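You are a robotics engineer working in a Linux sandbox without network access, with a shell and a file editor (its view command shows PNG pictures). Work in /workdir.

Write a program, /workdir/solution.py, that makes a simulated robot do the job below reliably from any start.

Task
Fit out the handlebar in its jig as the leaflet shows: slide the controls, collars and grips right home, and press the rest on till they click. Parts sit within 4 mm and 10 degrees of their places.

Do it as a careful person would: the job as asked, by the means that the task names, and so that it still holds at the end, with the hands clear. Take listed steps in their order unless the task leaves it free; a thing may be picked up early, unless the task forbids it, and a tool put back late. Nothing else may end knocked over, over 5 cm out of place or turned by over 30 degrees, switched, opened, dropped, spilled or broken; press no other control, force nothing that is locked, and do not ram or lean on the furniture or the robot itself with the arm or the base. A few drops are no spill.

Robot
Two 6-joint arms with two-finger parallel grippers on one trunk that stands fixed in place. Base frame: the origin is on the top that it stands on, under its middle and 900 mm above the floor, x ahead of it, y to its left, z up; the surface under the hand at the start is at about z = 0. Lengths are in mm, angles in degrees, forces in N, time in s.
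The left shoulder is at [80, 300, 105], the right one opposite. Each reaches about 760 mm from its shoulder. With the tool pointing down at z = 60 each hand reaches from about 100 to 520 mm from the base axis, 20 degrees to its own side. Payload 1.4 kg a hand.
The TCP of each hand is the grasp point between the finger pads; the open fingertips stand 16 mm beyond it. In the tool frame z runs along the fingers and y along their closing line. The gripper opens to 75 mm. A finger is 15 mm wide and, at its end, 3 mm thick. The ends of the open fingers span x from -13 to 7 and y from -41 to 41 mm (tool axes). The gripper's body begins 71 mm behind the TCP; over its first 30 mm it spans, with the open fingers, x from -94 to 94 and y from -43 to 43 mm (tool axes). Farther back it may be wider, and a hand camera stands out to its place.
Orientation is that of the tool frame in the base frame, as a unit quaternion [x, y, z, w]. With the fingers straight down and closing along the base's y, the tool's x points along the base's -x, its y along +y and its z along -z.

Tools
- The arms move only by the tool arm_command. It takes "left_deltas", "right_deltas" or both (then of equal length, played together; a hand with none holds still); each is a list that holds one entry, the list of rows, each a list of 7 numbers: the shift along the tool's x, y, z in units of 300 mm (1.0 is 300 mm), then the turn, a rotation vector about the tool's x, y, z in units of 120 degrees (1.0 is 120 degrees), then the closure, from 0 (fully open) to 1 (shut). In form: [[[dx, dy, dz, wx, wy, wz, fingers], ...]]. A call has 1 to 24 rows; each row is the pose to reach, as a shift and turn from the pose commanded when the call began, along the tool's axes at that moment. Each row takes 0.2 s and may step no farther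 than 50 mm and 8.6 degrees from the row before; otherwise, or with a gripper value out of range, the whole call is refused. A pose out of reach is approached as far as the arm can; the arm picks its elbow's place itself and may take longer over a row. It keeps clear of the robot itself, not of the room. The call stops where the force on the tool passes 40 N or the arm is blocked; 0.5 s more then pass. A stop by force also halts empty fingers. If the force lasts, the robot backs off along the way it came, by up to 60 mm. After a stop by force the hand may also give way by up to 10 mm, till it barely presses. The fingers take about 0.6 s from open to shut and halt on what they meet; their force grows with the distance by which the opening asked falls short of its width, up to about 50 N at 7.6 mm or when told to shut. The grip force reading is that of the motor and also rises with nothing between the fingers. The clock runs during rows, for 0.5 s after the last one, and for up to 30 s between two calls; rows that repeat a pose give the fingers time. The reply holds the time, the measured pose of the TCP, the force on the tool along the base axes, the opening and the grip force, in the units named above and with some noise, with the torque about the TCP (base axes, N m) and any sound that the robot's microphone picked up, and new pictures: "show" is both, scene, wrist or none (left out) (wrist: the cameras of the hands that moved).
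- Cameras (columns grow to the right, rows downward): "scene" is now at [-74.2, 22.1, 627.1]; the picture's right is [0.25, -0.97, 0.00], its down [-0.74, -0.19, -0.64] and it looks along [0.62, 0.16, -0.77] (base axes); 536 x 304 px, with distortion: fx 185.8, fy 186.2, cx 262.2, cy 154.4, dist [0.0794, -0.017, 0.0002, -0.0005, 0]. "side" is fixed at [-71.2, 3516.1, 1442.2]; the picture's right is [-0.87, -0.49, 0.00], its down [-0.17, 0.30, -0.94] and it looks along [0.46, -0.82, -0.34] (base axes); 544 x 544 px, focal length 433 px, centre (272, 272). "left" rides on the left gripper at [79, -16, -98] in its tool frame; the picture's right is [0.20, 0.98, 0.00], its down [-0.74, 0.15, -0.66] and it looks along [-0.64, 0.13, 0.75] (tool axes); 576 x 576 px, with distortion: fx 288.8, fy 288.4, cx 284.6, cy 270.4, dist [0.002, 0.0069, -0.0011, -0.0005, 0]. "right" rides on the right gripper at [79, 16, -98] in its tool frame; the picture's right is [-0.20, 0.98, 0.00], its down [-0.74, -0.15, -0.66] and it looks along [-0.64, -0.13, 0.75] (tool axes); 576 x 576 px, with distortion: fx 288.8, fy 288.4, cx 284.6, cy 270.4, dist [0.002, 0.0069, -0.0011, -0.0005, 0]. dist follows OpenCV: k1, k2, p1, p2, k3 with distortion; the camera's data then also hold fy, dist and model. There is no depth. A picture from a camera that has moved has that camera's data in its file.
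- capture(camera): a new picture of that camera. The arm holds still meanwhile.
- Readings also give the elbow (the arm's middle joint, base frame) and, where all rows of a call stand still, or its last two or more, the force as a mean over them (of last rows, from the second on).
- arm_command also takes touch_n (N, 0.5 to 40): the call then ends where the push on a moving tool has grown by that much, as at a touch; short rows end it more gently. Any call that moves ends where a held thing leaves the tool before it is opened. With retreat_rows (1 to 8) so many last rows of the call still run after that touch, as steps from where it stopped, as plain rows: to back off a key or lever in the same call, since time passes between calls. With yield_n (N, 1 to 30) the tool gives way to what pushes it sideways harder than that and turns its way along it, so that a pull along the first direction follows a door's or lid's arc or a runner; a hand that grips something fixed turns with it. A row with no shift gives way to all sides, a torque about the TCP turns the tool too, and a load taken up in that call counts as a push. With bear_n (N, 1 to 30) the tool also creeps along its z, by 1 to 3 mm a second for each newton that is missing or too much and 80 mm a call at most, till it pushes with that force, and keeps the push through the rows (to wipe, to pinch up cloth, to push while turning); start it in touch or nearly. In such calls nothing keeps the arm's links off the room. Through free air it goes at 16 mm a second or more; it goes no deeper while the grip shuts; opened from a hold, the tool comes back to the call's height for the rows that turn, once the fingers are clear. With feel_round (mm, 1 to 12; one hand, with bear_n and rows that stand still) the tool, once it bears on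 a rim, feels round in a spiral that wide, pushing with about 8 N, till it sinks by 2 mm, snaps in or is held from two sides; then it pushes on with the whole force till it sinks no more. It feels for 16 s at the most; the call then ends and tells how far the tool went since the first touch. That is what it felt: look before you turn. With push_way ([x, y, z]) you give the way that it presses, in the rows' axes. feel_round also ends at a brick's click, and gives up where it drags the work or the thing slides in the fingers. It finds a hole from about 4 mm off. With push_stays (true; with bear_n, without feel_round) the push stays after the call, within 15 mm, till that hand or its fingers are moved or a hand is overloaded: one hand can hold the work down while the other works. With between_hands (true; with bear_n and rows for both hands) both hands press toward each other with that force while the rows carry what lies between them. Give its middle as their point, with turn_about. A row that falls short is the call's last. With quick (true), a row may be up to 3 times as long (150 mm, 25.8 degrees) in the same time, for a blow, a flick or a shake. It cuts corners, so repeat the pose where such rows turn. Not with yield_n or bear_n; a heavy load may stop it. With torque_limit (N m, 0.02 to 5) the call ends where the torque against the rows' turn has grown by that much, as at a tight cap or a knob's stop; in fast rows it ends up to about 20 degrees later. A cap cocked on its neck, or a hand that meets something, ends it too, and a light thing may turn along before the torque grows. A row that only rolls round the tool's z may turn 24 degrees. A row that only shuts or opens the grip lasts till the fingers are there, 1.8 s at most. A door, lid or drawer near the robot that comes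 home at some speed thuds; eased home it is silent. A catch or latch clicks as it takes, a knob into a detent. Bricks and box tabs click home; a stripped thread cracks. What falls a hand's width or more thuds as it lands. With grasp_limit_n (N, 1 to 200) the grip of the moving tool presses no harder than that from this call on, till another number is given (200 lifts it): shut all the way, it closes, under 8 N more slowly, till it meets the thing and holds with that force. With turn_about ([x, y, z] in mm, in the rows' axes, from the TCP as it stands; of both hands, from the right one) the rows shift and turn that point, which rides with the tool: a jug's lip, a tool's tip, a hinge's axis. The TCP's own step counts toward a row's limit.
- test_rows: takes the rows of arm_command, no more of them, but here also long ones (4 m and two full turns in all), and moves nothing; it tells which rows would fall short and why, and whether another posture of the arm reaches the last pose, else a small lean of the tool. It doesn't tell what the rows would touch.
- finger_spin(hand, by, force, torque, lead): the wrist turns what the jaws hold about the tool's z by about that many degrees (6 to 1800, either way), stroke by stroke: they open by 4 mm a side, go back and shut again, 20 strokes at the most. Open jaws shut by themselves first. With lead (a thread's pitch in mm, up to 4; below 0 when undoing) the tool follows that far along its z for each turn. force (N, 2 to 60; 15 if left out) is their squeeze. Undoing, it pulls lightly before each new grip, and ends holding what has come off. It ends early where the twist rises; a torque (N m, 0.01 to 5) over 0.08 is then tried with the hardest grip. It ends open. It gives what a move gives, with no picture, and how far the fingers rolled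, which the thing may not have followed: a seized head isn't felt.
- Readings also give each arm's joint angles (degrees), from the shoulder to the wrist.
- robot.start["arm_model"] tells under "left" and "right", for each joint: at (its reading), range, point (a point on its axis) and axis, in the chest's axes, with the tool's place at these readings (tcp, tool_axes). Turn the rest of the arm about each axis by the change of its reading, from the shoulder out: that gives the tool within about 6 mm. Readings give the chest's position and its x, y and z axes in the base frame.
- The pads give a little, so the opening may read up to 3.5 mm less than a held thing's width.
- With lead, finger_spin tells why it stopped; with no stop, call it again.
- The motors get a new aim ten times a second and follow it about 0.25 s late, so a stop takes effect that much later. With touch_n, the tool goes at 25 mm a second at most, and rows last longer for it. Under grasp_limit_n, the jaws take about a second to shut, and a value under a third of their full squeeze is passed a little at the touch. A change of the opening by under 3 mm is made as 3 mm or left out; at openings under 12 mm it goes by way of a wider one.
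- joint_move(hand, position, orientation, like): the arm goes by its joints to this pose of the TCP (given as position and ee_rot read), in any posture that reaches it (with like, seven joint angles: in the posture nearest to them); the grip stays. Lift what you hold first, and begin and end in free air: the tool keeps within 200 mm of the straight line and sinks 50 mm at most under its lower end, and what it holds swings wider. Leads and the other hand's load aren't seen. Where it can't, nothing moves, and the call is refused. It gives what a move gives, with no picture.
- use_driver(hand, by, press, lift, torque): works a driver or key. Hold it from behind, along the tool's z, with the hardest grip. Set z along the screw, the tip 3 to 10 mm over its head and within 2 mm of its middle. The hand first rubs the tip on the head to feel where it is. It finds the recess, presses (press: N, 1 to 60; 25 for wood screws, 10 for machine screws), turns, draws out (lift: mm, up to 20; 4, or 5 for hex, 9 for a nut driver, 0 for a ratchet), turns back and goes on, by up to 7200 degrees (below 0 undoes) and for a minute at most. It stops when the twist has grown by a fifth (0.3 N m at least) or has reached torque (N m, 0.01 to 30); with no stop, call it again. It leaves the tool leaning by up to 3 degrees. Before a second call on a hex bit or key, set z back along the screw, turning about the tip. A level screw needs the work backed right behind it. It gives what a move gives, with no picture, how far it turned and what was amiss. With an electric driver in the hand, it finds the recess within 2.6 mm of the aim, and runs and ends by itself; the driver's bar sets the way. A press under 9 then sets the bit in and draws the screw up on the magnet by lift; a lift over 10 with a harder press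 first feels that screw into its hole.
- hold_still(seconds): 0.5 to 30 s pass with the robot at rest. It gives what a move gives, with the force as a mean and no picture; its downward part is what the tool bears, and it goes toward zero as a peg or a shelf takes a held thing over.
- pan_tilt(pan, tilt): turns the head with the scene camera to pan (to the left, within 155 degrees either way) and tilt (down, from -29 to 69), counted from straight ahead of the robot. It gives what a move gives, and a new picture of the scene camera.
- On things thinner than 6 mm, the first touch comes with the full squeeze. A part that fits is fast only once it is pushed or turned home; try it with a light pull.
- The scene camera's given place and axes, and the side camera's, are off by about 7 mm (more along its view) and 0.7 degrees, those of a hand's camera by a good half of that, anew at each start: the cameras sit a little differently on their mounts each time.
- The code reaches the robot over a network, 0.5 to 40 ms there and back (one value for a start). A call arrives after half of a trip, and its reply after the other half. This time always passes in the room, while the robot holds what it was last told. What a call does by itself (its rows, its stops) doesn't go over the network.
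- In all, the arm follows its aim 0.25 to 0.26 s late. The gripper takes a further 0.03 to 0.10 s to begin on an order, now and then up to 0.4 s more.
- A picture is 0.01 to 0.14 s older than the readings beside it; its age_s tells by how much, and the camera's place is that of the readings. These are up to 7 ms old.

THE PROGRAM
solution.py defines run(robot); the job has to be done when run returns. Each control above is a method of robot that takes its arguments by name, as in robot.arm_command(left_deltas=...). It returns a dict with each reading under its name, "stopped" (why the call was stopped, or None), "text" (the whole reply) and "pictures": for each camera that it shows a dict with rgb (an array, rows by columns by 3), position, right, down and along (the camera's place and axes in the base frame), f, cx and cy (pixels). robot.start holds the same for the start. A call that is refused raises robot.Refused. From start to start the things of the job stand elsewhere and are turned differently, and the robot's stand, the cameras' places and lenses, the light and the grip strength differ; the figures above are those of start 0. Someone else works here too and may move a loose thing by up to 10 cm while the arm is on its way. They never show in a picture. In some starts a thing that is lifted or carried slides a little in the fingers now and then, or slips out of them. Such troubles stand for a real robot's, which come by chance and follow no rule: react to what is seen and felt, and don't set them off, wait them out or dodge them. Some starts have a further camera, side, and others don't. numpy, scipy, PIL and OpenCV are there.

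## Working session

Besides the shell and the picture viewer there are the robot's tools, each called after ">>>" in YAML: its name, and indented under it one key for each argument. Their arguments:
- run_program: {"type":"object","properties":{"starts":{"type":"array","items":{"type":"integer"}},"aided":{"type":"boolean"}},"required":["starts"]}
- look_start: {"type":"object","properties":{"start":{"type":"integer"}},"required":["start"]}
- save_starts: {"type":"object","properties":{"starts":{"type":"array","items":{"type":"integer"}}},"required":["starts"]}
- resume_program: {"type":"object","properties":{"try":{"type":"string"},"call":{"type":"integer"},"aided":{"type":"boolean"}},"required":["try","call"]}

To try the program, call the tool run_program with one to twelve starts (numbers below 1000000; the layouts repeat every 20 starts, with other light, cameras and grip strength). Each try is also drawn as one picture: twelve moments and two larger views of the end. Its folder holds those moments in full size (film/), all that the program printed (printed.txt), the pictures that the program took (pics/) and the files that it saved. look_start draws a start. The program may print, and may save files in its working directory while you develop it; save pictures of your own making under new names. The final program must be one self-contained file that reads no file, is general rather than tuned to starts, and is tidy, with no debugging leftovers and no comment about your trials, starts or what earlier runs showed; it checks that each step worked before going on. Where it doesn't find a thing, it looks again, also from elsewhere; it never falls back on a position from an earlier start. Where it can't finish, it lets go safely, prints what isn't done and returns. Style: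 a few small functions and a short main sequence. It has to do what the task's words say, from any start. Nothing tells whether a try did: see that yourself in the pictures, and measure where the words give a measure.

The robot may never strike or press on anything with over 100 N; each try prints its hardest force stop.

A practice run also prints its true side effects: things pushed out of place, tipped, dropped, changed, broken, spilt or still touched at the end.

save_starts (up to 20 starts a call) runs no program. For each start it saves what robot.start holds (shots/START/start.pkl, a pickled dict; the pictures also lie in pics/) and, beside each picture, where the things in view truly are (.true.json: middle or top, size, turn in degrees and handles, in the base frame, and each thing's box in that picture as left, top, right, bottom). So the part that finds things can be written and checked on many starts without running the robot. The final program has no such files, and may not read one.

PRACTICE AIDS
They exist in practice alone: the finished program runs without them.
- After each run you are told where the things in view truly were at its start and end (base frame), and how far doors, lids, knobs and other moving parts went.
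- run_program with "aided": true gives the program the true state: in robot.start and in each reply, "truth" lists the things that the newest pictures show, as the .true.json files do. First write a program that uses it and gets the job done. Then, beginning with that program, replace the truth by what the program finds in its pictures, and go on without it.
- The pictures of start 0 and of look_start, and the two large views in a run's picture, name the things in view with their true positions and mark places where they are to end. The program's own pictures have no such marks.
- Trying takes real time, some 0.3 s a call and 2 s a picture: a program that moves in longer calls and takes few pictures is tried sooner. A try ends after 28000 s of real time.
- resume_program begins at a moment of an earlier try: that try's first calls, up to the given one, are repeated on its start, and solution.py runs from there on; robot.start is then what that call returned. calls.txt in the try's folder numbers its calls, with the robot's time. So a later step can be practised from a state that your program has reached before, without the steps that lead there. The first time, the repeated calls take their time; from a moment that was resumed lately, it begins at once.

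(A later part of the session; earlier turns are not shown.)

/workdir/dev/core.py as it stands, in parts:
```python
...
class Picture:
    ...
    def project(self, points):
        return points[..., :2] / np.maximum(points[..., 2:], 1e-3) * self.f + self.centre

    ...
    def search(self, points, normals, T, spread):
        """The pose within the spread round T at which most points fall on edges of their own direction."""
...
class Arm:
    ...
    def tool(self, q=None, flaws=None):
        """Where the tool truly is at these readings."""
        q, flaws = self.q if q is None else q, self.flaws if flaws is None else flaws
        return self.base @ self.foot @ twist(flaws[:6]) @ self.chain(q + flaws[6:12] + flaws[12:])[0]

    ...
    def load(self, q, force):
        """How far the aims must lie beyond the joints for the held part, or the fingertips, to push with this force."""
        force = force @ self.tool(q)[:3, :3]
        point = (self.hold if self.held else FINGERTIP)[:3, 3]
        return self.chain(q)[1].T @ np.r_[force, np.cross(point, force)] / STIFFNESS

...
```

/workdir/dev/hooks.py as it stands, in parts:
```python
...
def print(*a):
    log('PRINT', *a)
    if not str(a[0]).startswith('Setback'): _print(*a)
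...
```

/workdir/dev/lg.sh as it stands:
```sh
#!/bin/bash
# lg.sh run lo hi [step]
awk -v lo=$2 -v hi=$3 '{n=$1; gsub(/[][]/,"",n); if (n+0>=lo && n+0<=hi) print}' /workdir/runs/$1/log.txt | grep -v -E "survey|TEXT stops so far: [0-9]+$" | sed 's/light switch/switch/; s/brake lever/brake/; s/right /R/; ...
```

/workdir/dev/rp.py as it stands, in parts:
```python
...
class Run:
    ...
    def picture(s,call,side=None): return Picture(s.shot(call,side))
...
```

```bash
cd /workdir; W=190 dev/lg.sh 020_start64 440 560 | grep -v "TEXT joint F" | cut -c1-190 | head -120
```

```text
[441] seen lamp q 89 rel [60.2 200.4 -76.7 0.1 -0.1 2.3] tcp [-1.6 4.9 9.5] f [-0.3 0.7 1.9] op 44.2 d [1.7 -3.5 -0.2] -90 t 0
[444] held lamp q j48 j53 87 85 rel [56.5 201. -46. -0.1 0. 1.9] tcp [0.5 5. 9.7] f [0.3 -0.5 -2.5] op 32.2 d [3.5 -4.1 -0.9] -90 t 1
[446] held lamp q j73 92 90 rel [-0.4 -1.4 23.9 -0.8 0.4 0.2] tcp [0.5 5.1 9.5] f [-2.1 1.8 -1.8] op 32.2 d [0.4 0.4 0.2] -91 t 0
[446] >> insert
[448] held lamp q j74 87 88 rel [-0.7 -1. 13.8 6.9 -6.4 0.2] tcp [0.4 5. 9.6] f [2.8 -2.1 0.8] op 32.2 d [0.6 -0. 0.2] -91 t 10
[453] held lamp q j72 84 88 rel [-0.5 -0.4 2.1 -0.4 -0.4 0.4] tcp [0.5 5. 9.5] f [2.1 0.2 1.4] op 32.2 d [0.5 -0.6 -0. ] -91 t 0
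[453] TRY lamp | 0 1 1 0.0 -0.2 0.6 0.9 | [0. 0.] d [0.5 -0.6 -0. ] -91 t 0 z 20.6
[453] >> press
[456] TEXT arm_c heard: snap F [1.7, 1.7, 19.3] [-1.1, 0.6, -1.2]
[458] >> let_go
[463] seen lamp q j74 89 rel [-0.1 -0.4 0.6 -0. 0.3 -0.3] tcp [1.5 7.7 48.9] f [-3.2 1.9 -1.9] op 42.1 d [0. 0.4 0.5] -91 t 0
[464] >> pick
[464] PLAN Rsignal right t 955.1 lean 10 [75, 90] 19.2 merit 1.25 
[466] seen Rsignal q j66 97 rel [71.6 -168.7 -77.6 0. 0. 0. ] tcp [-3.9 -1.1 59.7] f [-3.7 -2. -1.3] op 31.5 d [-0.4 -1.3 0.5] -90 t 0
[468] TEXT arm_c the Rforearm leant on something, up to 4 N F [1.0, -0.1, 1.8] [0.5, 0.0, 0.4]
[469] seen Rsignal q 91 rel [71.9 -169.4 -78.1 0. -0. 0. ] tcp [2.8 0.5 28.7] f [-0.3 0.4 -0.2] op 31.5 d [-0.7 -0.6 1. ] -90 t 0
[471] seen Rsignal q 91 rel [72. -169.1 -78.1 0. -0. 0. ] tcp [-0.6 -1.6 27.2] f [-0.5 0.4 0.3] op 31.5 d [-0.8 -0.9 1. ] -90 t 0
[473] seen Rsignal q 89 rel [72.1 -169.5 -78.2 0. -0. 0. ] tcp [-0.1 -1.5 27.3] f [-0.8 0.1 0.2] op 31.5 d [-0.9 -0.5 1.1] -90 t 0
[476] held Rsignal q j66 90 88 rel [70.1 -171.3 -50.3 -0.4 0.7 0.3] tcp [-0.5 -1.7 27.2] f [0.6 0.2 -3. ] op 19.1 d [-1.1 -0.8 0.2] -90 t 1
[478] held Rsignal q j70 60 89 rel [-1.2 -6.5 27.8 0.3 -0.1 0.3] tcp [0.4 2. 23. ] f [-4.5 -3.8 -2.7] op 19.1 d [0.4 1.5 -1.9] -90 t 0
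[478] >> insert
[480] held Rsignal q j64 j63 82 82 rel [1.3 5. 11.5 9.2 0.2 -0.1] tcp [0.4 2.1 23. ] f [4. 3.8 1.6] op 19.1 d [-0.1 1.7 -1.1] -91 t 8
[482] held Rsignal q j62 j62 82 80 rel [1.5 4. 12.7 9.3 0.1 -0.3] tcp [0.4 2.1 22.9] f [-0.5 -0.3 0.4] op 19.1 d [0.7 1.8 -1.3] -91 t 8
[484] held Rsignal q j65 84 78 rel [1.3 4.5 14.4 9.6 0.1 -0.3] tcp [0.4 2.1 22.9] f [-0.1 0.3 -0.1] op 19.1 d [-0.1 1.3 -1. ] -91 t 9
[486] held Rsignal q j63 j63 84 80 rel [0.7 3.7 12.5 9.5 0.1 -0.1] tcp [0.4 2.2 22.9] f [1.2 0.8 0.2] op 19.1 d [0.5 2.2 -1. ] -91 t 8
[491] held Rsignal q j65 87 87 rel [0.5 -1.8 4. -0.5 -0.2 0. ] tcp [0.4 2.2 22.9] f [-2. 0.1 1.9] op 19.1 d [0.7 1.7 -3. ] -90 t 1
[491] TRY Rsignal | 0 0 1 0.0 -3.1 0.8 0.4 | [0. 0.] d [0.7 1.7 -3. ] -90 t 1 z -0.5
[491] >> insert
[494] held Rsignal q j70 82 89 rel [12.1 8. 13.4 -5.4 -2.2 -0.4] tcp [0.6 2.1 22.9] f [-0.8 -3.2 2.7] op 19.1 d [0.5 2. -2.1] -91 t 6
[496] SETBACK in insert the hand met something on its way
[496] PRINT Setback: the hand met something on its way.
[496] >> recover
[498] held Rsignal q j71 84 87 rel [12.1 7.9 14.5 -5.8 -3.1 -0.8] tcp [0.6 2. 22.9] f [-0.4 0.4 0. ] op 19.1 d [0.7 2. -2.2] -91 t 7
[500] SETBACK in recover the hand met something on its way
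[500] PRINT Setback: the hand met something on its way.
[500] >> recover
[502] held Rsignal q j70 48 87 rel [26.2 28.4 56.7 1.7 -8.2 -0.9] tcp [-0.6 -1.1 26.4] f [1.2 0.7 0.7] op 19.1 d [-1.4 -1.1 1.6] -91 t 9
[504] SETBACK in recover the hand met something on its way
[504] PRINT Setback: the hand met something on its way.
[504] >> recover
[506] held Rsignal q j72 84 81 rel [38.5 45.9 114.8 11. -14.8 -1.2] tcp [-0.4 -1.2 26.4] f [0.2 0.3 -0.4] op 19.1 d [-1.4 -1.8 1.2] -90 t 19
[509] held Rsignal q j70 63 92 rel [0.4 0.8 30.1 1.3 -0.4 0. ] tcp [0.4 1.6 23.4] f [0.8 0.2 1.3] op 19.1 d [0.9 1.5 -1.2] -90 t 1
[509] >> insert
[512] held Rsignal q j71 87 89 rel [11.3 7.7 14.9 -5.2 -2.6 -0.3] tcp [0.5 1.6 23.4] f [0.3 -0.5 0.1] op 19.1 d [0.4 1.3 -1.7] -91 t 7
[515] held Rsignal q j74 90 92 rel [8.8 7.6 13. -5.9 -2.8 -0.2] tcp [0.5 1.7 23.4] f [-0.4 -0.7 -1.1] op 19.1 d [1. 2.3 -1.8] -90 t 8
[518] held Rsignal q j73 87 89 rel [8.8 8.2 13.7 -5.8 -2.8 -0.1] tcp [0.5 1.7 23.4] f [0.7 1.4 -0.2] op 19.1 d [1. 1.7 -1.4] -90 t 8
[521] held Rsignal q j74 90 87 rel [9.6 9.9 15.5 -5.3 -3. -0.2] tcp [0.4 1.7 23.4] f [-0.4 -1. -0.3] op 19.1 d [1.1 2.1 -1.2] -90 t 7
[523] TEXT arm_c heard: pop F [0.1, -0.8, 0.0] [3.7, 2.9, 4.2]
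[528] held Rsignal q j63 j63 90 86 rel [0.3 14. 2. 3. -0.7 1.6] tcp [0.3 1.8 23.3] f [0.9 1.8 0.4] op 19.1 d [0. 0.6 -1. ] -90 t 2
[528] TRY Rsignal | 0 0 2 0.0 8.9 -1.7 10.7 | [0. 0.] d [0. 0.6 -1. ] -90 t 2 z -2.5
[528] >> insert
[530] held Rsignal q j65 67 74 rel [-3.3 4.1 14.5 9.5 0.7 0. ] tcp [0.3 1.9 23.3] f [2.6 4.2 1.9] op 19.1 d [0.3 1.7 -1.1] -91 t 8
[532] held Rsignal q j64 j65 82 76 rel [0.7 5.7 17.5 10. 0.1 0.1] tcp [0.4 1.8 23.3] f [-0.7 -0.2 -0.8] op 19.1 d [0.5 1.2 -1.1] -91 t 9
[534] held Rsignal q j64 j63 67 71 rel [0.3 5.1 14.6 9.8 0.3 0. ] tcp [0.3 1.9 23.2] f [0.4 0.9 -0.8] op 19.1 d [-0.1 0.8 -1.2] -91 t 8
[539] held Rsignal q j66 80 78 rel [0.5 -1.2 3.2 -0.2 0.2 -0.4] tcp [0.3 1.9 23.2] f [-1. 1.1 2.8] op 19.1 d [1.6 2.2 -2.3] -91 t 1
[539] TRY Rsignal | 0 1 3 0.0 -2.2 0.7 0.3 | [0. 0.] d [1.6 2.2 -2.3] -91 t 1 z -1.3
[539] >> press
[542] TEXT arm_c heard: snap F [-0.3, -0.3, -0.3] [0.3, -0.1, 19.5]
[544] >> let_go
[549] seen Rsignal q j70 100 rel [0.2 -0.3 1.1 0.3 0.1 -0. ] tcp [0.1 -0.8 66.5] f [-4.4 -4.4 -3.3] op 29.0 d [0. 1.3 -0.2] -91 t 0
[550] >> pick
[550] PLAN Lsignal left t 1152.5 lean 20 [-105, -90] 19.2 merit 1.30 
[552] seen Lsignal q 76 rel [16.7 -256.6 -77.5 -0. -0. -0. ] tcp [5.4 6.3 65.8] f [-0.3 -0.1 1.5] op 31.1 d [2.5 3.6 0.4] -90 t 0
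[554] seen Lsignal q 77 rel [17.2 -257. -77.6 -0. -0. -0. ] tcp [3.7 4.3 62.2] f [0.4 -0.6 1.2] op 31.1 d [2. 4. 0.5] -90 t 0
[557] seen Lsignal q 80 rel [16.7 -256. -78. -0.1 -0. -0. ] tcp [0.2 6.4 20.4] f [2.4 -3.1 0.8] op 31.1 d [2.5 2. 0.9] -90 t 0
[559] seen Lsignal q 80 rel [17. -256.6 -77.6 -0. -0. -0. ] tcp [-1.8 7.7 21.7] f [-0.4 -0.3 -0.3] op 31.1 d [2.2 2.6 0.5] -90 t 0
```

```bash
cd /workdir; cat > dev/t73.py <<'E'
import sys,pickle,numpy as np
np.set_printoptions(precision=1,suppress=True,linewidth=200)
run,side,lo,hi=sys.argv[1],sys.argv[2],int(sys.argv[3]),int(sys.argv[4])
rec=pickle.load(open(f'/workdir/runs/{run}/rec.pkl','rb'))['rec']
for i in range(lo,hi+1):
    n,k,r=rec[i-1]
    aim=np.degrees(rec[i][2]['aims'][side][0]) if i<len(rec) else 0
    print(i,n[:5],len(k.get(side+'_deltas',[[]])[0]),'q',np.array(r[side+'_joint angles']),'aim',aim,'p',np.array(r[side+'_position']),'F',r[side+'_force'],r['stopped'] or '')
E
python dev/t73.py 020_start64 right 489 509
```

```text
489 arm_c 21 q [ 54.5  32.1   0.   64.   72.2  82.6 -34.7] aim [ 54.5  33.   64.6  73.4  83.  -34.7] p [309.2  43.1 117.9] F [-0.2, 0.3, 3.6] 
490 arm_c 24 q [ 54.2  32.5   0.   63.3  72.5  82.6 -35. ] aim [ 54.   33.   63.3  70.6  83.6 -35.5] p [311.7  43.1 118.4] F [-1.2, 0.6, 1.7] 
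491 arm_c 2 q [ 54.2  32.5   0.   63.3  72.5  82.6 -35. ] aim [ 54.   33.   63.3  70.6  83.6 -35.5] p [311.7  43.1 118.4] F [-2.0, 0.1, 1.9] 
492 arm_c 7 q [ 56.2  42.    0.   45.7  83.7  87.4 -33.3] aim [ 56.2  42.   45.7  83.7  87.4 -33.3] p [318.   55.7 126.9] F [-5.8, -9.8, -2.9] 
493 joint 0 q [ 56.1  42.    0.   45.5  83.3  87.4 -33.3] aim [ 56.2  42.   45.7  83.7  87.4 -33.3] p [320.   56.6 127.4] F [-1.6, -3.5, 2.0] 
494 arm_c 2 q [ 56.1  42.    0.   45.5  83.3  87.4 -33.3] aim [ 56.2  42.   45.7  83.7  87.4 -33.3] p [320.   56.7 127.5] F [-0.8, -3.2, 2.7] 
495 arm_c 22 q [ 56.5  41.8   0.   45.7  83.7  88.3 -33.1] aim [ 56.5  41.8  45.7  83.7  88.3 -33.1] p [317.7  55.3 128.5] F [-0.6, -0.3, -1.5] 
496 joint 0 q [ 56.5  41.9   0.   45.7  83.4  88.4 -33.1] aim [ 56.5  41.9  45.7  83.4  88.4 -33.1] p [319.4  56.2 128.4] F [0.5, -0.9, 0.4] 
497 joint 0 q [ 56.5  41.8   0.   45.7  83.3  88.5 -33.1] aim [ 56.5  41.9  45.7  83.4  88.4 -33.1] p [319.7  56.1 128.4] F [0.3, -0.8, -0.5] 
498 arm_c 2 q [ 56.5  41.8   0.   45.7  83.3  88.5 -33.1] aim [ 56.5  41.9  45.7  83.4  88.4 -33.1] p [319.7  56.1 128.4] F [-0.4, 0.4, 0.0] 
499 arm_c 11 q [ 56.5  39.5   0.   38.5  83.6  88.7 -33.5] aim [ 56.5  39.5  38.5  83.6  88.7 -33.5] p [328.9  69.3 178.5] F [1.9, 4.4, 0.8] 
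500 joint 0 q [ 56.5  39.4   0.   38.9  82.9  88.7 -33.4] aim [ 56.5  39.4  38.9  82.9  88.7 -33.4] p [330.2  70.6 178. ] F [0.9, 0.4, 0.7] 
501 joint 0 q [ 56.4  39.4   0.   38.9  82.9  88.7 -33.4] aim [ 56.5  39.4  38.9  82.9  88.7 -33.4] p [330.6  70.5 177.9] F [0.5, 0.5, 0.4] 
502 arm_c 2 q [ 56.4  39.4   0.   38.9  82.9  88.7 -33.4] aim [ 56.5  39.4  38.9  82.9  88.7 -33.4] p [330.6  70.5 177.9] F [1.2, 0.7, 0.7] 
503 arm_c 11 q [ 56.5  37.4   0.   31.3  82.7  89.1 -33.7] aim [ 56.5  37.4  31.3  82.7  89.1 -33.7] p [337.2  80.  231.5] F [1.3, 1.3, -0.7] 
504 joint 0 q [ 56.4  37.3   0.   30.2  82.   89.  -33.7] aim [ 56.4  37.3  30.2  82.   89.  -33.7] p [340.2  82.9 238.3] F [-2.2, -2.9, -2.7] 
505 joint 0 q [ 56.4  37.3   0.   30.1  82.   89.1 -33.7] aim [ 56.4  37.3  30.2  82.   89.  -33.7] p [340.6  82.8 238.7] F [-0.8, 0.4, -0.6] 
506 arm_c 2 q [ 56.4  37.3   0.   30.1  82.   89.1 -33.7] aim [ 56.4  37.3  30.2  82.   89.  -33.7] p [340.6  82.8 238.7] F [0.2, 0.3, -0.4] 
507 arm_c 11 q [ 56.3  33.7   0.   27.6  80.5  89.4 -33.8] aim [ 56.3  31.6  28.6  79.4  89.8 -34.7] p [340.8  80.7 283.4] F [0.5, -0.7, -1.4] 
508 arm_c 9 q [ 54.4  32.5   0.   56.9  77.4  82.3 -35.2] aim [ 54.2  33.4  57.7  76.7  81.4 -36. ] p [310.3  45.1 146.4] F [-0.5, 1.7, 0.3] 
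509 arm_c 2 q [ 54.4  32.5   0.   56.9  77.4  82.3 -35.2] aim [ 54.2  33.4  57.7  76.7  81.4 -36. ] p [310.3  45.1 146.3] F [0.8, 0.2, 1.3] 
```

```bash
cd /workdir; python - <<'E'
import pickle,numpy as np
np.set_printoptions(precision=2,suppress=True,linewidth=200)
rec=pickle.load(open('/workdir/runs/020_start64/rec.pkl','rb'))['rec']
for i in (492,495,499,503):
    n,k,r=rec[i-1]; print(i, r['text'][-600:]); print(np.array(k['right_deltas'][0])[[0,-1]]*[300,300,300,120,120,120,1])
E
grep -c "out of reach" runs/020_start*/log.txt
```

```text
492 .0, 114.1, 81.0, 80.3, -29.9]
left_elbow: [-47.9, 279.0, 334.9]
right_position: [318.0, 55.7, 126.9]
right_ee_rot: [-0.703, 0.707, 0.037, 0.069]
right_force: [-5.8, -9.8, -2.9]
right_mean force: [-5.61, -8.81, -2.34]
right_moment: [0.63, -0.37, 0.14]
right_opening: 19.1
right_gripper_force: 59.1
right_joint angles: [56.2, 42.0, 0.0, 45.7, 83.7, 87.4, -33.3]
right_elbow: [169.1, -136.9, 300.9]
right joints allow a turn about the tool's z of: [0.0, -80.0]
chest position: [0.1, -0.1, 104.9]
chest axes: [[1.0, 0.0, 0.0], [0.0, 1.0, 0.0], [0.0, 0.0, 1.0]]
head pan, tilt: [4.9, 60.1]
stops so far: 1
[[  0.37   3.94  -4.26  -0.68  -0.05   0.16   1.  ]
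 [  0.85  10.56 -10.14  -1.33   9.78   0.79   1.  ]]
495 0.0, 114.1, 81.0, 80.3, -29.9]
left_elbow: [-47.9, 279.0, 334.9]
right_position: [317.7, 55.3, 128.5]
right_ee_rot: [-0.703, 0.707, 0.03, 0.072]
right_force: [-0.6, -0.3, -1.5]
right_mean force: [-0.52, -0.74, -1.23]
right_moment: [0.13, -0.13, 0.0]
right_opening: 19.1
right_gripper_force: 58.4
right_joint angles: [56.5, 41.8, 0.0, 45.7, 83.7, 88.3, -33.1]
right_elbow: [167.8, -136.1, 301.9]
right joints allow a turn about the tool's z of: [10.0, -80.0]
chest position: [0.1, -0.1, 104.9]
chest axes: [[1.0, 0.0, 0.0], [0.0, 1.0, 0.0], [0.0, 0.0, 1.0]]
head pan, tilt: [4.9, 60.1]
stops so far: 1
[[-2.47 -1.89 -3.94  0.49 -0.91 -0.    1.  ]
 [ 8.14  9.08 -6.68 -1.09  2.26 -0.19  1.  ]]
499 , 0.0, 114.1, 81.0, 80.3, -30.0]
left_elbow: [-47.9, 279.0, 334.9]
right_position: [328.9, 69.3, 178.5]
right_ee_rot: [0.699, -0.697, -0.043, -0.155]
right_force: [1.9, 4.4, 0.8]
right_mean force: [1.43, 2.18, -0.74]
right_moment: [0.2, -0.11, -0.02]
right_opening: 19.1
right_gripper_force: 58.9
right_joint angles: [56.5, 39.5, 0.0, 38.5, 83.6, 88.7, -33.5]
right_elbow: [164.1, -142.9, 308.9]
right joints allow a turn about the tool's z of: [0.0, -80.0]
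chest position: [0.1, -0.1, 104.9]
chest axes: [[1.0, 0.0, 0.0], [0.0, 1.0, 0.0], [0.0, 0.0, 1.0]]
head pan, tilt: [4.9, 60.1]
stops so far: 1
[[ -1.94  -1.14  -7.16   0.64  -0.91  -0.17   1.  ]
 [ -5.14  -2.11 -59.93   4.49  -5.08  -1.53   1.  ]]
503  0.0, 114.1, 81.0, 80.3, -30.0]
left_elbow: [-47.9, 279.0, 334.9]
right_position: [337.2, 80.0, 231.5]
right_ee_rot: [0.688, -0.682, -0.057, -0.241]
right_force: [1.3, 1.3, -0.7]
right_mean force: [1.39, 1.44, -0.51]
right_moment: [0.25, -0.1, -0.01]
right_opening: 19.1
right_gripper_force: 59.4
right_joint angles: [56.5, 37.4, 0.0, 31.3, 82.7, 89.1, -33.7]
right_elbow: [159.0, -150.0, 315.0]
right joints allow a turn about the tool's z of: [0.0, -80.0]
chest position: [0.1, -0.1, 104.9]
chest axes: [[1.0, 0.0, 0.0], [0.0, 1.0, 0.0], [0.0, 0.0, 1.0]]
head pan, tilt: [4.9, 60.1]
stops so far: 1
[[ -1.52  -1.57  -7.13   0.53  -0.82  -0.09   1.  ]
 [ -8.6   -5.25 -58.93   4.37  -5.07  -1.47   1.  ]]
runs/020_start39/log.txt:0
runs/020_start46/log.txt:0
runs/020_start47/log.txt:0
runs/020_start50/log.txt:0
runs/020_start64/log.txt:0
runs/020_start65/log.txt:0
runs/020_start66/log.txt:0
runs/020_start67/log.txt:0
runs/020_start68/log.txt:0
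runs/020_start69/log.txt:0
runs/020_start70/log.txt:1
runs/020_start71/log.txt:0
```

```bash
cd /workdir; W=170 dev/lg.sh 020_start67 590 720 | grep -v "TEXT joint F" | head -70
```

```text
[590] seen lamp q j56 j64 85 rel [61.2 196.1 -76.4 -0.1 -0.5 0.9] tcp [-0.1 4.2 12.3] f [-0.5 0.5 1.4] op 44.1 d [0.8 1.9 -0.5] -90 t 0
[592] seen lamp q j65 82 rel [62. 196.8 -75.9 -0. -0.4 0.8] tcp [-1.1 2.2 11.1] f [-3.5 0.3 -0.9] op 44.1 d [-0.1 1.1 -1.1] -90 t 0
[595] held lamp q j49 j55 88 86 rel [61.3 196.4 -45.6 0.3 -1.7 0.7] tcp [0.4 2.3 11.3] f [-0.4 -0.1 -2.7] op 32.4 d [-0.3 1.6 -1.4] -90 t 1
[597] held lamp q j74 90 87 rel [1.5 2.3 22.6 0.9 0.1 0.2] tcp [0.5 2.1 11.2] f [-2.5 2.5 -1.2] op 32.1 d [0.5 2.7 1.5] -90 t 1
[597] >> insert
[599] held lamp q j71 92 87 rel [-1.8 -0.8 12.7 6.9 -6.2 0. ] tcp [0.5 1.9 11.1] f [3.3 -3.2 0.2] op 32.1 d [0.7 2.8 1.3] -90 t 9
[601] held lamp q j70 93 86 rel [-0.4 -0.4 13.3 6.7 -6.7 0.2] tcp [0.5 1.7 11. ] f [-0.1 0.5 -1.1] op 32.1 d [0.3 2.4 1.7] -90 t 9
[606] held lamp q j72 81 76 rel [-0.2 -1. 1.1 -0.4 -0.8 0.2] tcp [0.5 1.7 10.9] f [0.1 0.8 0.5] op 32.1 d [0.2 1. 0.9] -91 t 0
[606] TRY lamp | 0 1 1 0.0 0.8 0.3 0.5 | [0. 0.] d [0.2 1. 0.9] -91 t 0 z 19.6
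[606] >> press
[610] TEXT arm_c heard: snap F [0.9, 0.5, 23.6] [-0.3, -0.4, -0.6]
[612] >> let_go
[617] seen lamp q j71 81 rel [-0.1 -0.7 0.2 0.6 -0.2 -0.7] tcp [1.8 2.4 51.6] f [-3.2 2. -2.2] op 42.0 d [0. 1.7 0.9] -91 t 0
[618] >> pick
[618] PLAN Rsignal right t 1291.2 lean 10 [75, 90] 19.2 merit 1.17 
[619] TEXT arm_c the Rforearm leant on something, up to 5 N F [1.4, -0.2, 0.6] [-3.6, -2.5, -1.2]
[620] seen Rsignal q 84 rel [71.7 -166.8 -77.8 0. 0. -0. ] tcp [-4.4 -4.5 56.4] f [-3.6 -1.4 -0.8] op 31.2 d [-0.5 -2.2 0.7] -90 t 0
[623] seen Rsignal q 87 rel [72.3 -167.6 -77.4 0. -0. -0. ] tcp [2. -2.8 24.5] f [0.9 0.9 0.5] op 31.2 d [-1.1 -1.4 0.3] -90 t 0
[625] seen Rsignal q 87 rel [72.7 -167.4 -77.2 -0. -0. -0. ] tcp [0.7 -2.5 24.7] f [0.3 0.5 -0.5] op 31.2 d [-1.5 -1.6 0.1] -90 t 0
[627] seen Rsignal q 85 rel [72.4 -167.6 -77.4 -0. -0. 0. ] tcp [-0.1 -2.6 24.5] f [-1. -0.7 -0.3] op 31.2 d [-1.2 -1.4 0.3] -90 t 0
[630] held Rsignal q 93 93 rel [69.3 -169.3 -49.2 -0.6 1.1 -0. ] tcp [-0.7 -2.6 24.1] f [-0.5 0.2 -1.5] op 18.3 d [-1.3 -1.8 -1.8] -90 t 2
[632] held Rsignal q j68 58 89 rel [-1.2 -7.5 26.5 -0.2 0.4 0. ] tcp [0.4 1.9 19.1] f [-2.3 -4.4 -2.7] op 18.3 d [0.4 2.5 -2.6] -90 t 1
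[632] >> insert
[634] held Rsignal q j61 j59 90 90 rel [-0.6 4.6 11.7 9.2 0.5 -0. ] tcp [0.4 2.1 19.1] f [2.9 4.7 2.1] op 18.3 d [-0.3 3.2 -1.3] -90 t 9
[639] held Rsignal q j65 89 90 rel [-0.6 -2.5 4.3 -0. -0.7 -0.4] tcp [0.4 2.1 19. ] f [2.9 2.3 6.2] op 18.3 d [1. 2.5 -3.3] -91 t 0
[639] TRY Rsignal | 0 0 1 0.0 -3.9 -0.1 0.1 | [0. 0.] d [1. 2.5 -3.3] -91 t 0 z -0.2
[639] >> insert
[641] held Rsignal q j69 85 85 rel [0.1 -4.1 13.3 -7.1 -0.9 -0. ] tcp [0.5 2.2 19.1] f [-1.8 -2.7 -0.5] op 18.3 d [0.3 2.8 -3. ] -90 t 7
[643] held Rsignal q j69 80 85 rel [0.4 -5.6 9.5 -7.9 -1.1 -0.3] tcp [0.4 2.1 19. ] f [2.8 4.2 2.3] op 18.3 d [0. 3.1 -3.1] -91 t 8
[645] held Rsignal q j70 87 83 rel [0.7 -4.4 13.2 -7.3 -1.5 0. ] tcp [0.5 2.2 19.1] f [2.9 2.4 1.8] op 18.3 d [0.7 3. -2.9] -90 t 8
[647] held Rsignal q j70 85 85 rel [-0.2 -5.6 11.6 -7.6 -1.3 -0.1] tcp [0.5 2.1 19. ] f [1.8 1.8 -0.5] op 18.3 d [0.7 3.1 -2.3] -91 t 8
[652] held Rsignal q j65 90 90 rel [-0.7 -2.4 4.5 -0.2 -0.8 -0.2] tcp [0.4 2.1 19. ] f [0.7 -0.7 3.5] op 18.3 d [0. 3.4 -2.6] -90 t 1
[652] TRY Rsignal | 0 0 2 0.0 -4.0 -0.2 0.3 | [0. 0.] d [0. 3.4 -2.6] -90 t 1 z 0.0
[652] >> insert
[654] held Rsignal q j61 j60 90 90 rel [-3.1 5.7 12.5 9.1 0.2 0.5] tcp [0.4 2.2 18.9] f [3.2 3.8 1.9] op 18.3 d [0.3 4. -2.1] -90 t 9
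[656] held Rsignal q j59 j59 90 90 rel [-0.6 5.3 14.1 9.4 -0.1 0.3] tcp [0.5 2.2 18.8] f [1. 1.2 0.4] op 18.3 d [0.8 3.5 -1.7] -90 t 9
[662] held Rsignal q j65 87 87 rel [0.3 -2.3 4.3 -0.5 0. 0.3] tcp [0.4 2.2 18.9] f [-4.8 -2.2 0.2] op 18.3 d [0.9 3.2 -3.4] -90 t 1
[662] TRY Rsignal | 0 0 3 0.0 -3.8 0.7 0.3 | [0. 0.] d [0.9 3.2 -3.4] -90 t 1 z -0.2
[662] >> insert
[664] held Rsignal q j69 76 76 rel [3.1 -4.5 14.7 -6.7 -1.8 -0.5] tcp [0.5 2.3 19. ] f [-1.3 -3.8 -1.9] op 18.3 d [0.5 2.2 -2.4] -91 t 7
[666] held Rsignal q j71 85 87 rel [-0.3 -4.9 11.8 -7.5 -1.3 -0.1] tcp [0.5 2.3 18.9] f [0.1 0.7 -0.3] op 18.3 d [0.7 2.4 -2.5] -91 t 8
[668] held Rsignal q j70 83 85 rel [-0.3 -4.2 13. -7.5 -1.6 0.1] tcp [0.5 2.3 18.9] f [0.2 0. 0.3] op 18.3 d [0.8 2.8 -2.6] -90 t 8
[670] held Rsignal q j70 85 85 rel [-0.1 -4.7 11.5 -7.6 -1.6 0.1] tcp [0.5 2.3 18.9] f [0.4 1.3 -0.6] op 18.3 d [0.7 2.3 -2.1] -90 t 8
[675] held Rsignal q j67 90 89 rel [0.1 -1.9 4.3 -0.5 -0. 0. ] tcp [0.4 2.2 18.9] f [-0.2 0.6 3.7] op 18.3 d [1.1 3.8 -3.3] -90 t 1
[675] TRY Rsignal | 0 0 4 0.0 -3.5 0.4 0.5 | [0. 0.] d [1.1 3.8 -3.3] -90 t 1 z -0.2
[675] PRINT Setback: the Rsignal does not go on.
[675] >> recover
[677] held Rsignal q j68 87 87 rel [0.1 -2. 4.4 -0.5 -0.1 0. ] tcp [0.4 2.2 18.9] f [0. 0.6 0.8] op 18.3 d [1.2 3.9 -3.4] -90 t 1
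[680] held Rsignal q j71 82 82 rel [-0.4 0.1 26.9 0.1 0.3 0.1] tcp [0.4 2.1 18.8] f [2.3 3.1 1.7] op 18.3 d [0.6 2.9 -3. ] -90 t 1
[680] >> insert
[682] held Rsignal q j64 j64 87 87 rel [-3.8 7.3 16.5 9.8 0.6 0.8] tcp [0.4 2.2 18.9] f [3.7 4.5 1.3] op 18.3 d [0.9 3.6 -2. ] -90 t 9
[684] held Rsignal q j59 j60 87 90 rel [-1.4 5. 15.2 9.6 0.2 0.5] tcp [0.4 2.2 18.8] f [-0.2 -0.2 -1. ] op 18.3 d [0.5 3.8 -1.8] -90 t 9
[686] held Rsignal q j59 j60 87 88 rel [-0.9 5.3 15.5 9.7 0.1 0.3] tcp [0.5 2.3 18.8] f [1.1 1.4 0.1] op 18.3 d [1.1 3.5 -2. ] -90 t 9
[691] held Rsignal q j67 87 87 rel [-0.7 -2.4 4.4 -0.2 -0.6 -0.3] tcp [0.5 2.3 18.8] f [-0.6 -1.6 1.2] op 18.3 d [1. 3.3 -2.5] -91 t 1
[691] TRY Rsignal | 0 0 5 0.0 -4.0 -0.3 0.2 | [0. 0.] d [1. 3.3 -2.5] -91 t 1 z -0.1
[691] >> insert
[693] held Rsignal q j69 87 90 rel [-1.6 -2.7 16. -6.7 -1.6 0.2] tcp [0.5 2.3 18.8] f [-3.2 -4. -2.9] op 18.3 d [0.1 2.4 -2.8] -91 t 7
[695] held Rsignal q j71 90 87 rel [-1.6 -4.1 11. -7.4 -1.4 -0.1] tcp [0.5 2.4 18.8] f [0.4 -0.3 -0.9] op 18.3 d [0.1 2.7 -2.7] -91 t 8
[697] held Rsignal q j69 82 85 rel [-0.3 -3.5 15.4 -7. -1.8 0.2] tcp [0.5 2.4 18.8] f [-0.6 0.9 0.1] op 18.3 d [0.8 3.1 -3.1] -91 t 7
[699] held Rsignal q j69 80 83 rel [-0.3 -4.3 14.5 -7.3 -1.8 0.1] tcp [0.5 2.4 18.8] f [-1.8 -1.8 -2.1] op 18.3 d [0.8 3. -3.1] -91 t 8
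[705] held Rsignal q j66 90 90 rel [-0.7 -2.4 4.5 -0.1 -0.5 -0.2] tcp [0.5 2.3 18.7] f [0. -0.8 1. ] op 18.3 d [0. 3.4 -2.6] -91 t 0
[705] TRY Rsignal | 0 0 6 0.0 -4.1 -0.3 0.3 | [0. 0.] d [0. 3.4 -2.6] -91 t 0 z 0.0
[705] >> insert
[707] held Rsignal q j63 j62 87 87 rel [-1.3 5.8 17.5 9.8 -0.2 0.4] tcp [0.5 2.3 18.7] f [2.5 2.1 1.5] op 18.3 d [0.6 3.1 -2.1] -90 t 9
[709] held Rsignal q j61 j63 80 80 rel [1.4 5.1 17.9 9.6 -0.5 0.1] tcp [0.4 2.3 18.7] f [1.4 1.8 0.1] op 18.3 d [0.9 2.7 -1.4] -91 t 9
[711] held Rsignal q j60 j59 82 83 rel [0.6 5.1 16.1 9.9 -0.3 0.1] tcp [0.5 2.3 18.7] f [-0.9 0.2 -1. ] op 18.3 d [0.7 2.8 -1.6] -91 t 9
[716] held Rsignal q j65 87 87 rel [0.2 -2.7 4.5 -0.3 -0.1 -0. ] tcp [0.5 2.4 18.7] f [-4.6 -4.3 -1.1] op 18.3 d [1. 3.6 -3.6] -91 t 1
[716] TRY Rsignal | 0 0 7 0.0 -4.1 0.7 0.2 | [0. 0.] d [1. 3.6 -3.6] -91 t 1 z 0.0
[716] >> insert
[718] held Rsignal q j69 75 75 rel [3.3 -5. 16.4 -6.7 -1.6 -0.2] tcp [0.5 2.4 18.8] f [-3.5 -5.2 -3. ] op 18.3 d [1.2 2.7 -3.1] -91 t 7
```

```bash
cd /workdir; cat > dev/t74.py <<'E'
import sys,pickle,glob,numpy as np,re
np.set_printoptions(precision=1,suppress=True,linewidth=200)
rows=[]
for d in sorted(glob.glob('/workdir/runs/0[12]*_start*/rec.pkl')):
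    try: rec=pickle.load(open(d,'rb'))['rec']
    except Exception as e: continue
    for i,(n,k,r) in enumerate(rec):
        for s in ('left','right'):
            if s+'_deltas' in k or k.get('hand')==s:
                m=re.search(s+r' joints allow a turn about the tool.s z of: \[(.*?), (.*?)\]',r['text'])
                q=r[s+'_joint angles']
                rows.append((s=='left',q[4],q[5],q[6],float(m[1]) if m else np.nan,float(m[2]) if m else np.nan))
rows=np.array(rows); np.save('/tmp/rows.npy',rows); print(len(rows))
for left in (0,1):
    R=rows[rows[:,0]==left]
    print('left' if left else 'right')
    for j6 in range(-120,120,10):
        S=R[(R[:,3]>=j6)&(R[:,3]<j6+10)]
        if len(S): 
            k=S[:,1].argmax(); print(j6,len(S),'max j4',S[k,1:], 'n>80',(S[:,1]>80).sum())
E
python dev/t74.py
```

```text
32204
right
-100 501 max j4 [ 73.8  57.8 -98.8 240.  -10. ] n>80 0
-90 886 max j4 [ 70.   70.1 -86.  210.  -30. ] n>80 0
-80 154 max j4 [ 84.9  61.2 -72.6 160.  -30. ] n>80 7
-70 1381 max j4 [ 89.1  95.  -65.4 160.  -50. ] n>80 36
-60 2032 max j4 [ 87.8  79.9 -54.9 150.  -20. ] n>80 12
-50 1385 max j4 [ 94.6  76.9 -41.2 160.  -70. ] n>80 217
-40 4754 max j4 [ 88.   89.3 -33.5 160.  -80. ] n>80 1074
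-30 809 max j4 [ 87.2  82.9 -25.7   0.  -90. ] n>80 88
-20 196 max j4 [  79.7   87.7  -11.7  130.  -110. ] n>80 0
-10 643 max j4 [  88.9   91.3   -1.3  120.  -120. ] n>80 33
0 729 max j4 [  87.2   92.2    8.3  110.  -130. ] n>80 20
10 313 max j4 [  88.7   88.4   15.3  100.  -140. ] n>80 39
20 615 max j4 [  78.3  101.1   28.2   90.  -160. ] n>80 0
30 378 max j4 [  84.1   98.5   35.2   80.  -160. ] n>80 16
40 261 max j4 [85.3 94.5 49.4 60.   0. ] n>80 86
50 1076 max j4 [ 87.5 117.1  57.5  60.    0. ] n>80 136
60 2489 max j4 [ 87.4 109.5  69.   40.    0. ] n>80 412
70 379 max j4 [ 87.1 111.   70.3  40.    0. ] n>80 50
80 31 max j4 [  63.7  110.5   86.9   30.  -210. ] n>80 0
90 2 max j4 [  56.5  109.6   90.1   20.  -220. ] n>80 0
left
-120 582 max j4 [  85.5   56.  -117.1    0.  -250. ] n>80 194
-110 1662 max j4 [  87.4   59.7 -109.9    0.  -230. ] n>80 220
-100 729 max j4 [  86.9   59.8  -99.3   10.  -230. ] n>80 197
-90 1420 max j4 [  87.2   77.8  -88.1   10.  -200. ] n>80 59
-80 1234 max j4 [ 87.2  72.9 -73.2  20.  -70. ] n>80 72
-70 1554 max j4 [ 87.7  72.3 -63.6  10.    0. ] n>80 158
-60 690 max j4 [ 88.2  85.9 -56.   60.    0. ] n>80 19
-50 3064 max j4 [ 87.1  86.2 -42.8  70.    0. ] n>80 182
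-40 672 max j4 [ 86.9  78.1 -35.5  40.  -40. ] n>80 43
-30 137 max j4 [ 87.1  80.  -29.9  30.  -30. ] n>80 27
-20 21 max j4 [  74.4   86.1  -10.3  110.  -140. ] n>80 0
-10 165 max j4 [  86.7   90.2   -0.1  120.  -120. ] n>80 1
0 234 max j4 [  87.4   87.7    3.   120.  -120. ] n>80 35
10 52 max j4 [  80.5   83.4   17.4  140.  -100. ] n>80 4
20 423 max j4 [  87.    93.1   21.3  150.  -100. ] n>80 61
30 359 max j4 [ 84.1  96.7  30.  150.  -90. ] n>80 25
40 31 max j4 [ 75.  106.5  40.  170.  -80. ] n>80 0
50 102 max j4 [ 87.2  97.5  50.8  20.  -60. ] n>80 3
60 59 max j4 [ 74.4 112.1  64.9 200.  -50. ] n>80 0
```

```bash
cd /workdir; python - <<'E'
exec(open('/workdir/dev/rp.py').read().split("if __name__")[0])
R=Run('020_start67')
for f in R.fits:
    if f['call'] in (630,632) and f['group'][0][0]=='SIGNAL':
        P=R.picture(f['call']); print(f['call'],P.project(f['out'][0][:3,3]),f['out'][0][:3,3],f['out'][2])
E
python dev/rp.py /tmp/a.png 6 2 020_start67:630:250,215,340,305 :632 >/dev/null; python dev/rp.py /tmp/b.png 6 2 -f 020_start67:630:250,215,340,305 :632; python -c "
import cv2,numpy as np
cv2.imwrite('/tmp/c.png',np.vstack([cv2.imread('/tmp/a.png'),cv2.imread('/tmp/b.png')]))"
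```

```text
630 [283.2 225.1] [ -0.4 -20.9 134.5] 0.9393939393939394
630 [282.9 225.1] [ -0.5 -20.8 133.7] 0.9375
632 [283.9 224. ] [ -0.1 -21.4 134.4] 0.5806451612903226
632 [284. 225.] [ -0.  -19.9 127.8] 0.8947368421052632
```

```bash
cd /workdir; python dev/rp.py /tmp/a.png 6 2 020_start67:630:240,160,330,250 :632 >/dev/null; python dev/rp.py /tmp/b.png 6 2 -f 020_start67:630:240,160,330,250 :632; python -c "
import cv2,numpy as np
cv2.imwrite('/tmp/c.png',np.vstack([cv2.imread('/tmp/a.png'),cv2.imread('/tmp/b.png')]))"
```

```text
(no output)
```

View /tmp/c.png

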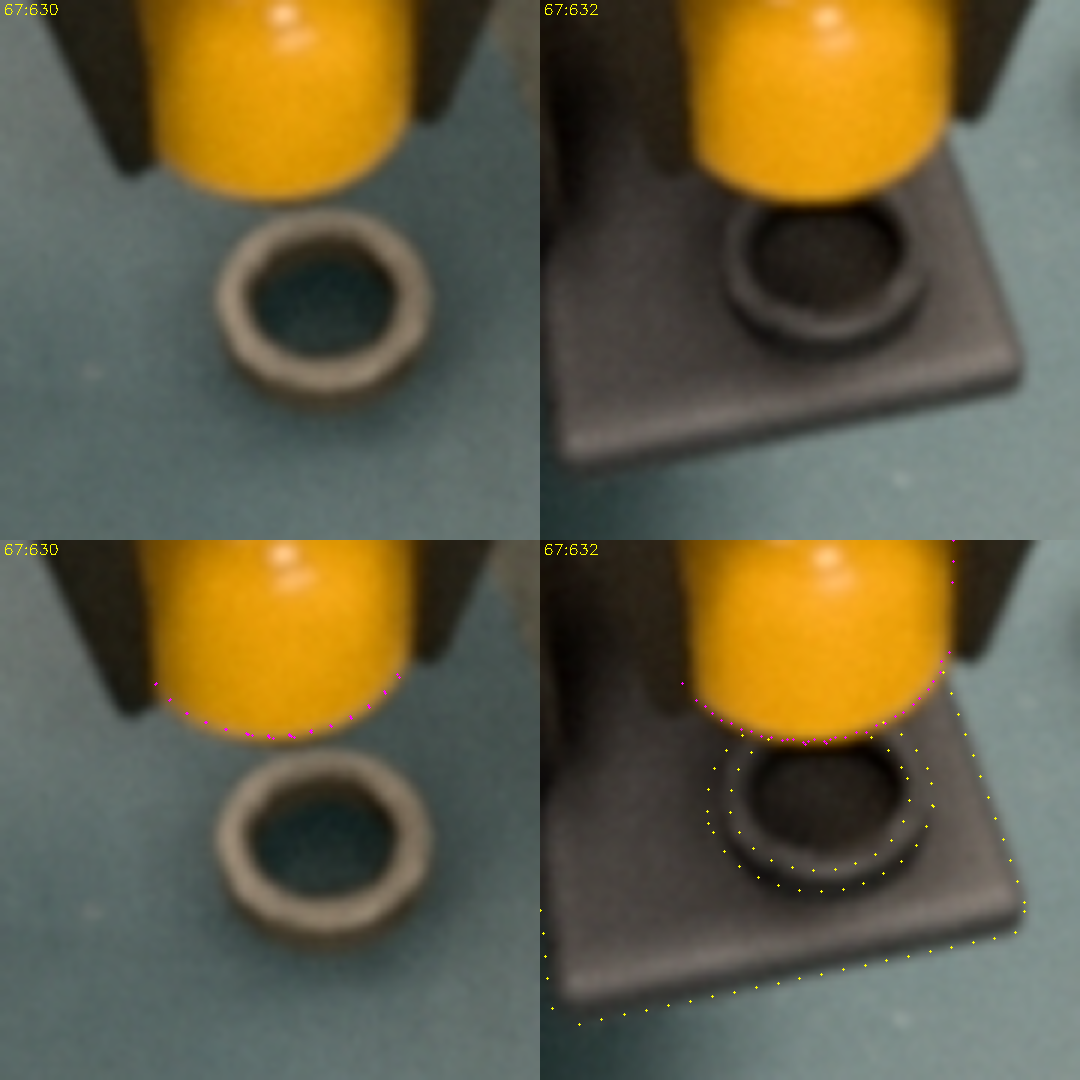

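```bash
cd /workdir; python dev/rp.py /tmp/a.png 5 2 020_start67:630:235,190,335,300 :632 >/dev/null; python dev/rp.py /tmp/b.png 5 2 -f 020_start67:630:235,190,335,300 :632; python -c "
import cv2,numpy as np
cv2.imwrite('/tmp/c.png',np.vstack([cv2.imread('/tmp/a.png'),cv2.imread('/tmp/b.png')]))"
```

```text
(no output)
```

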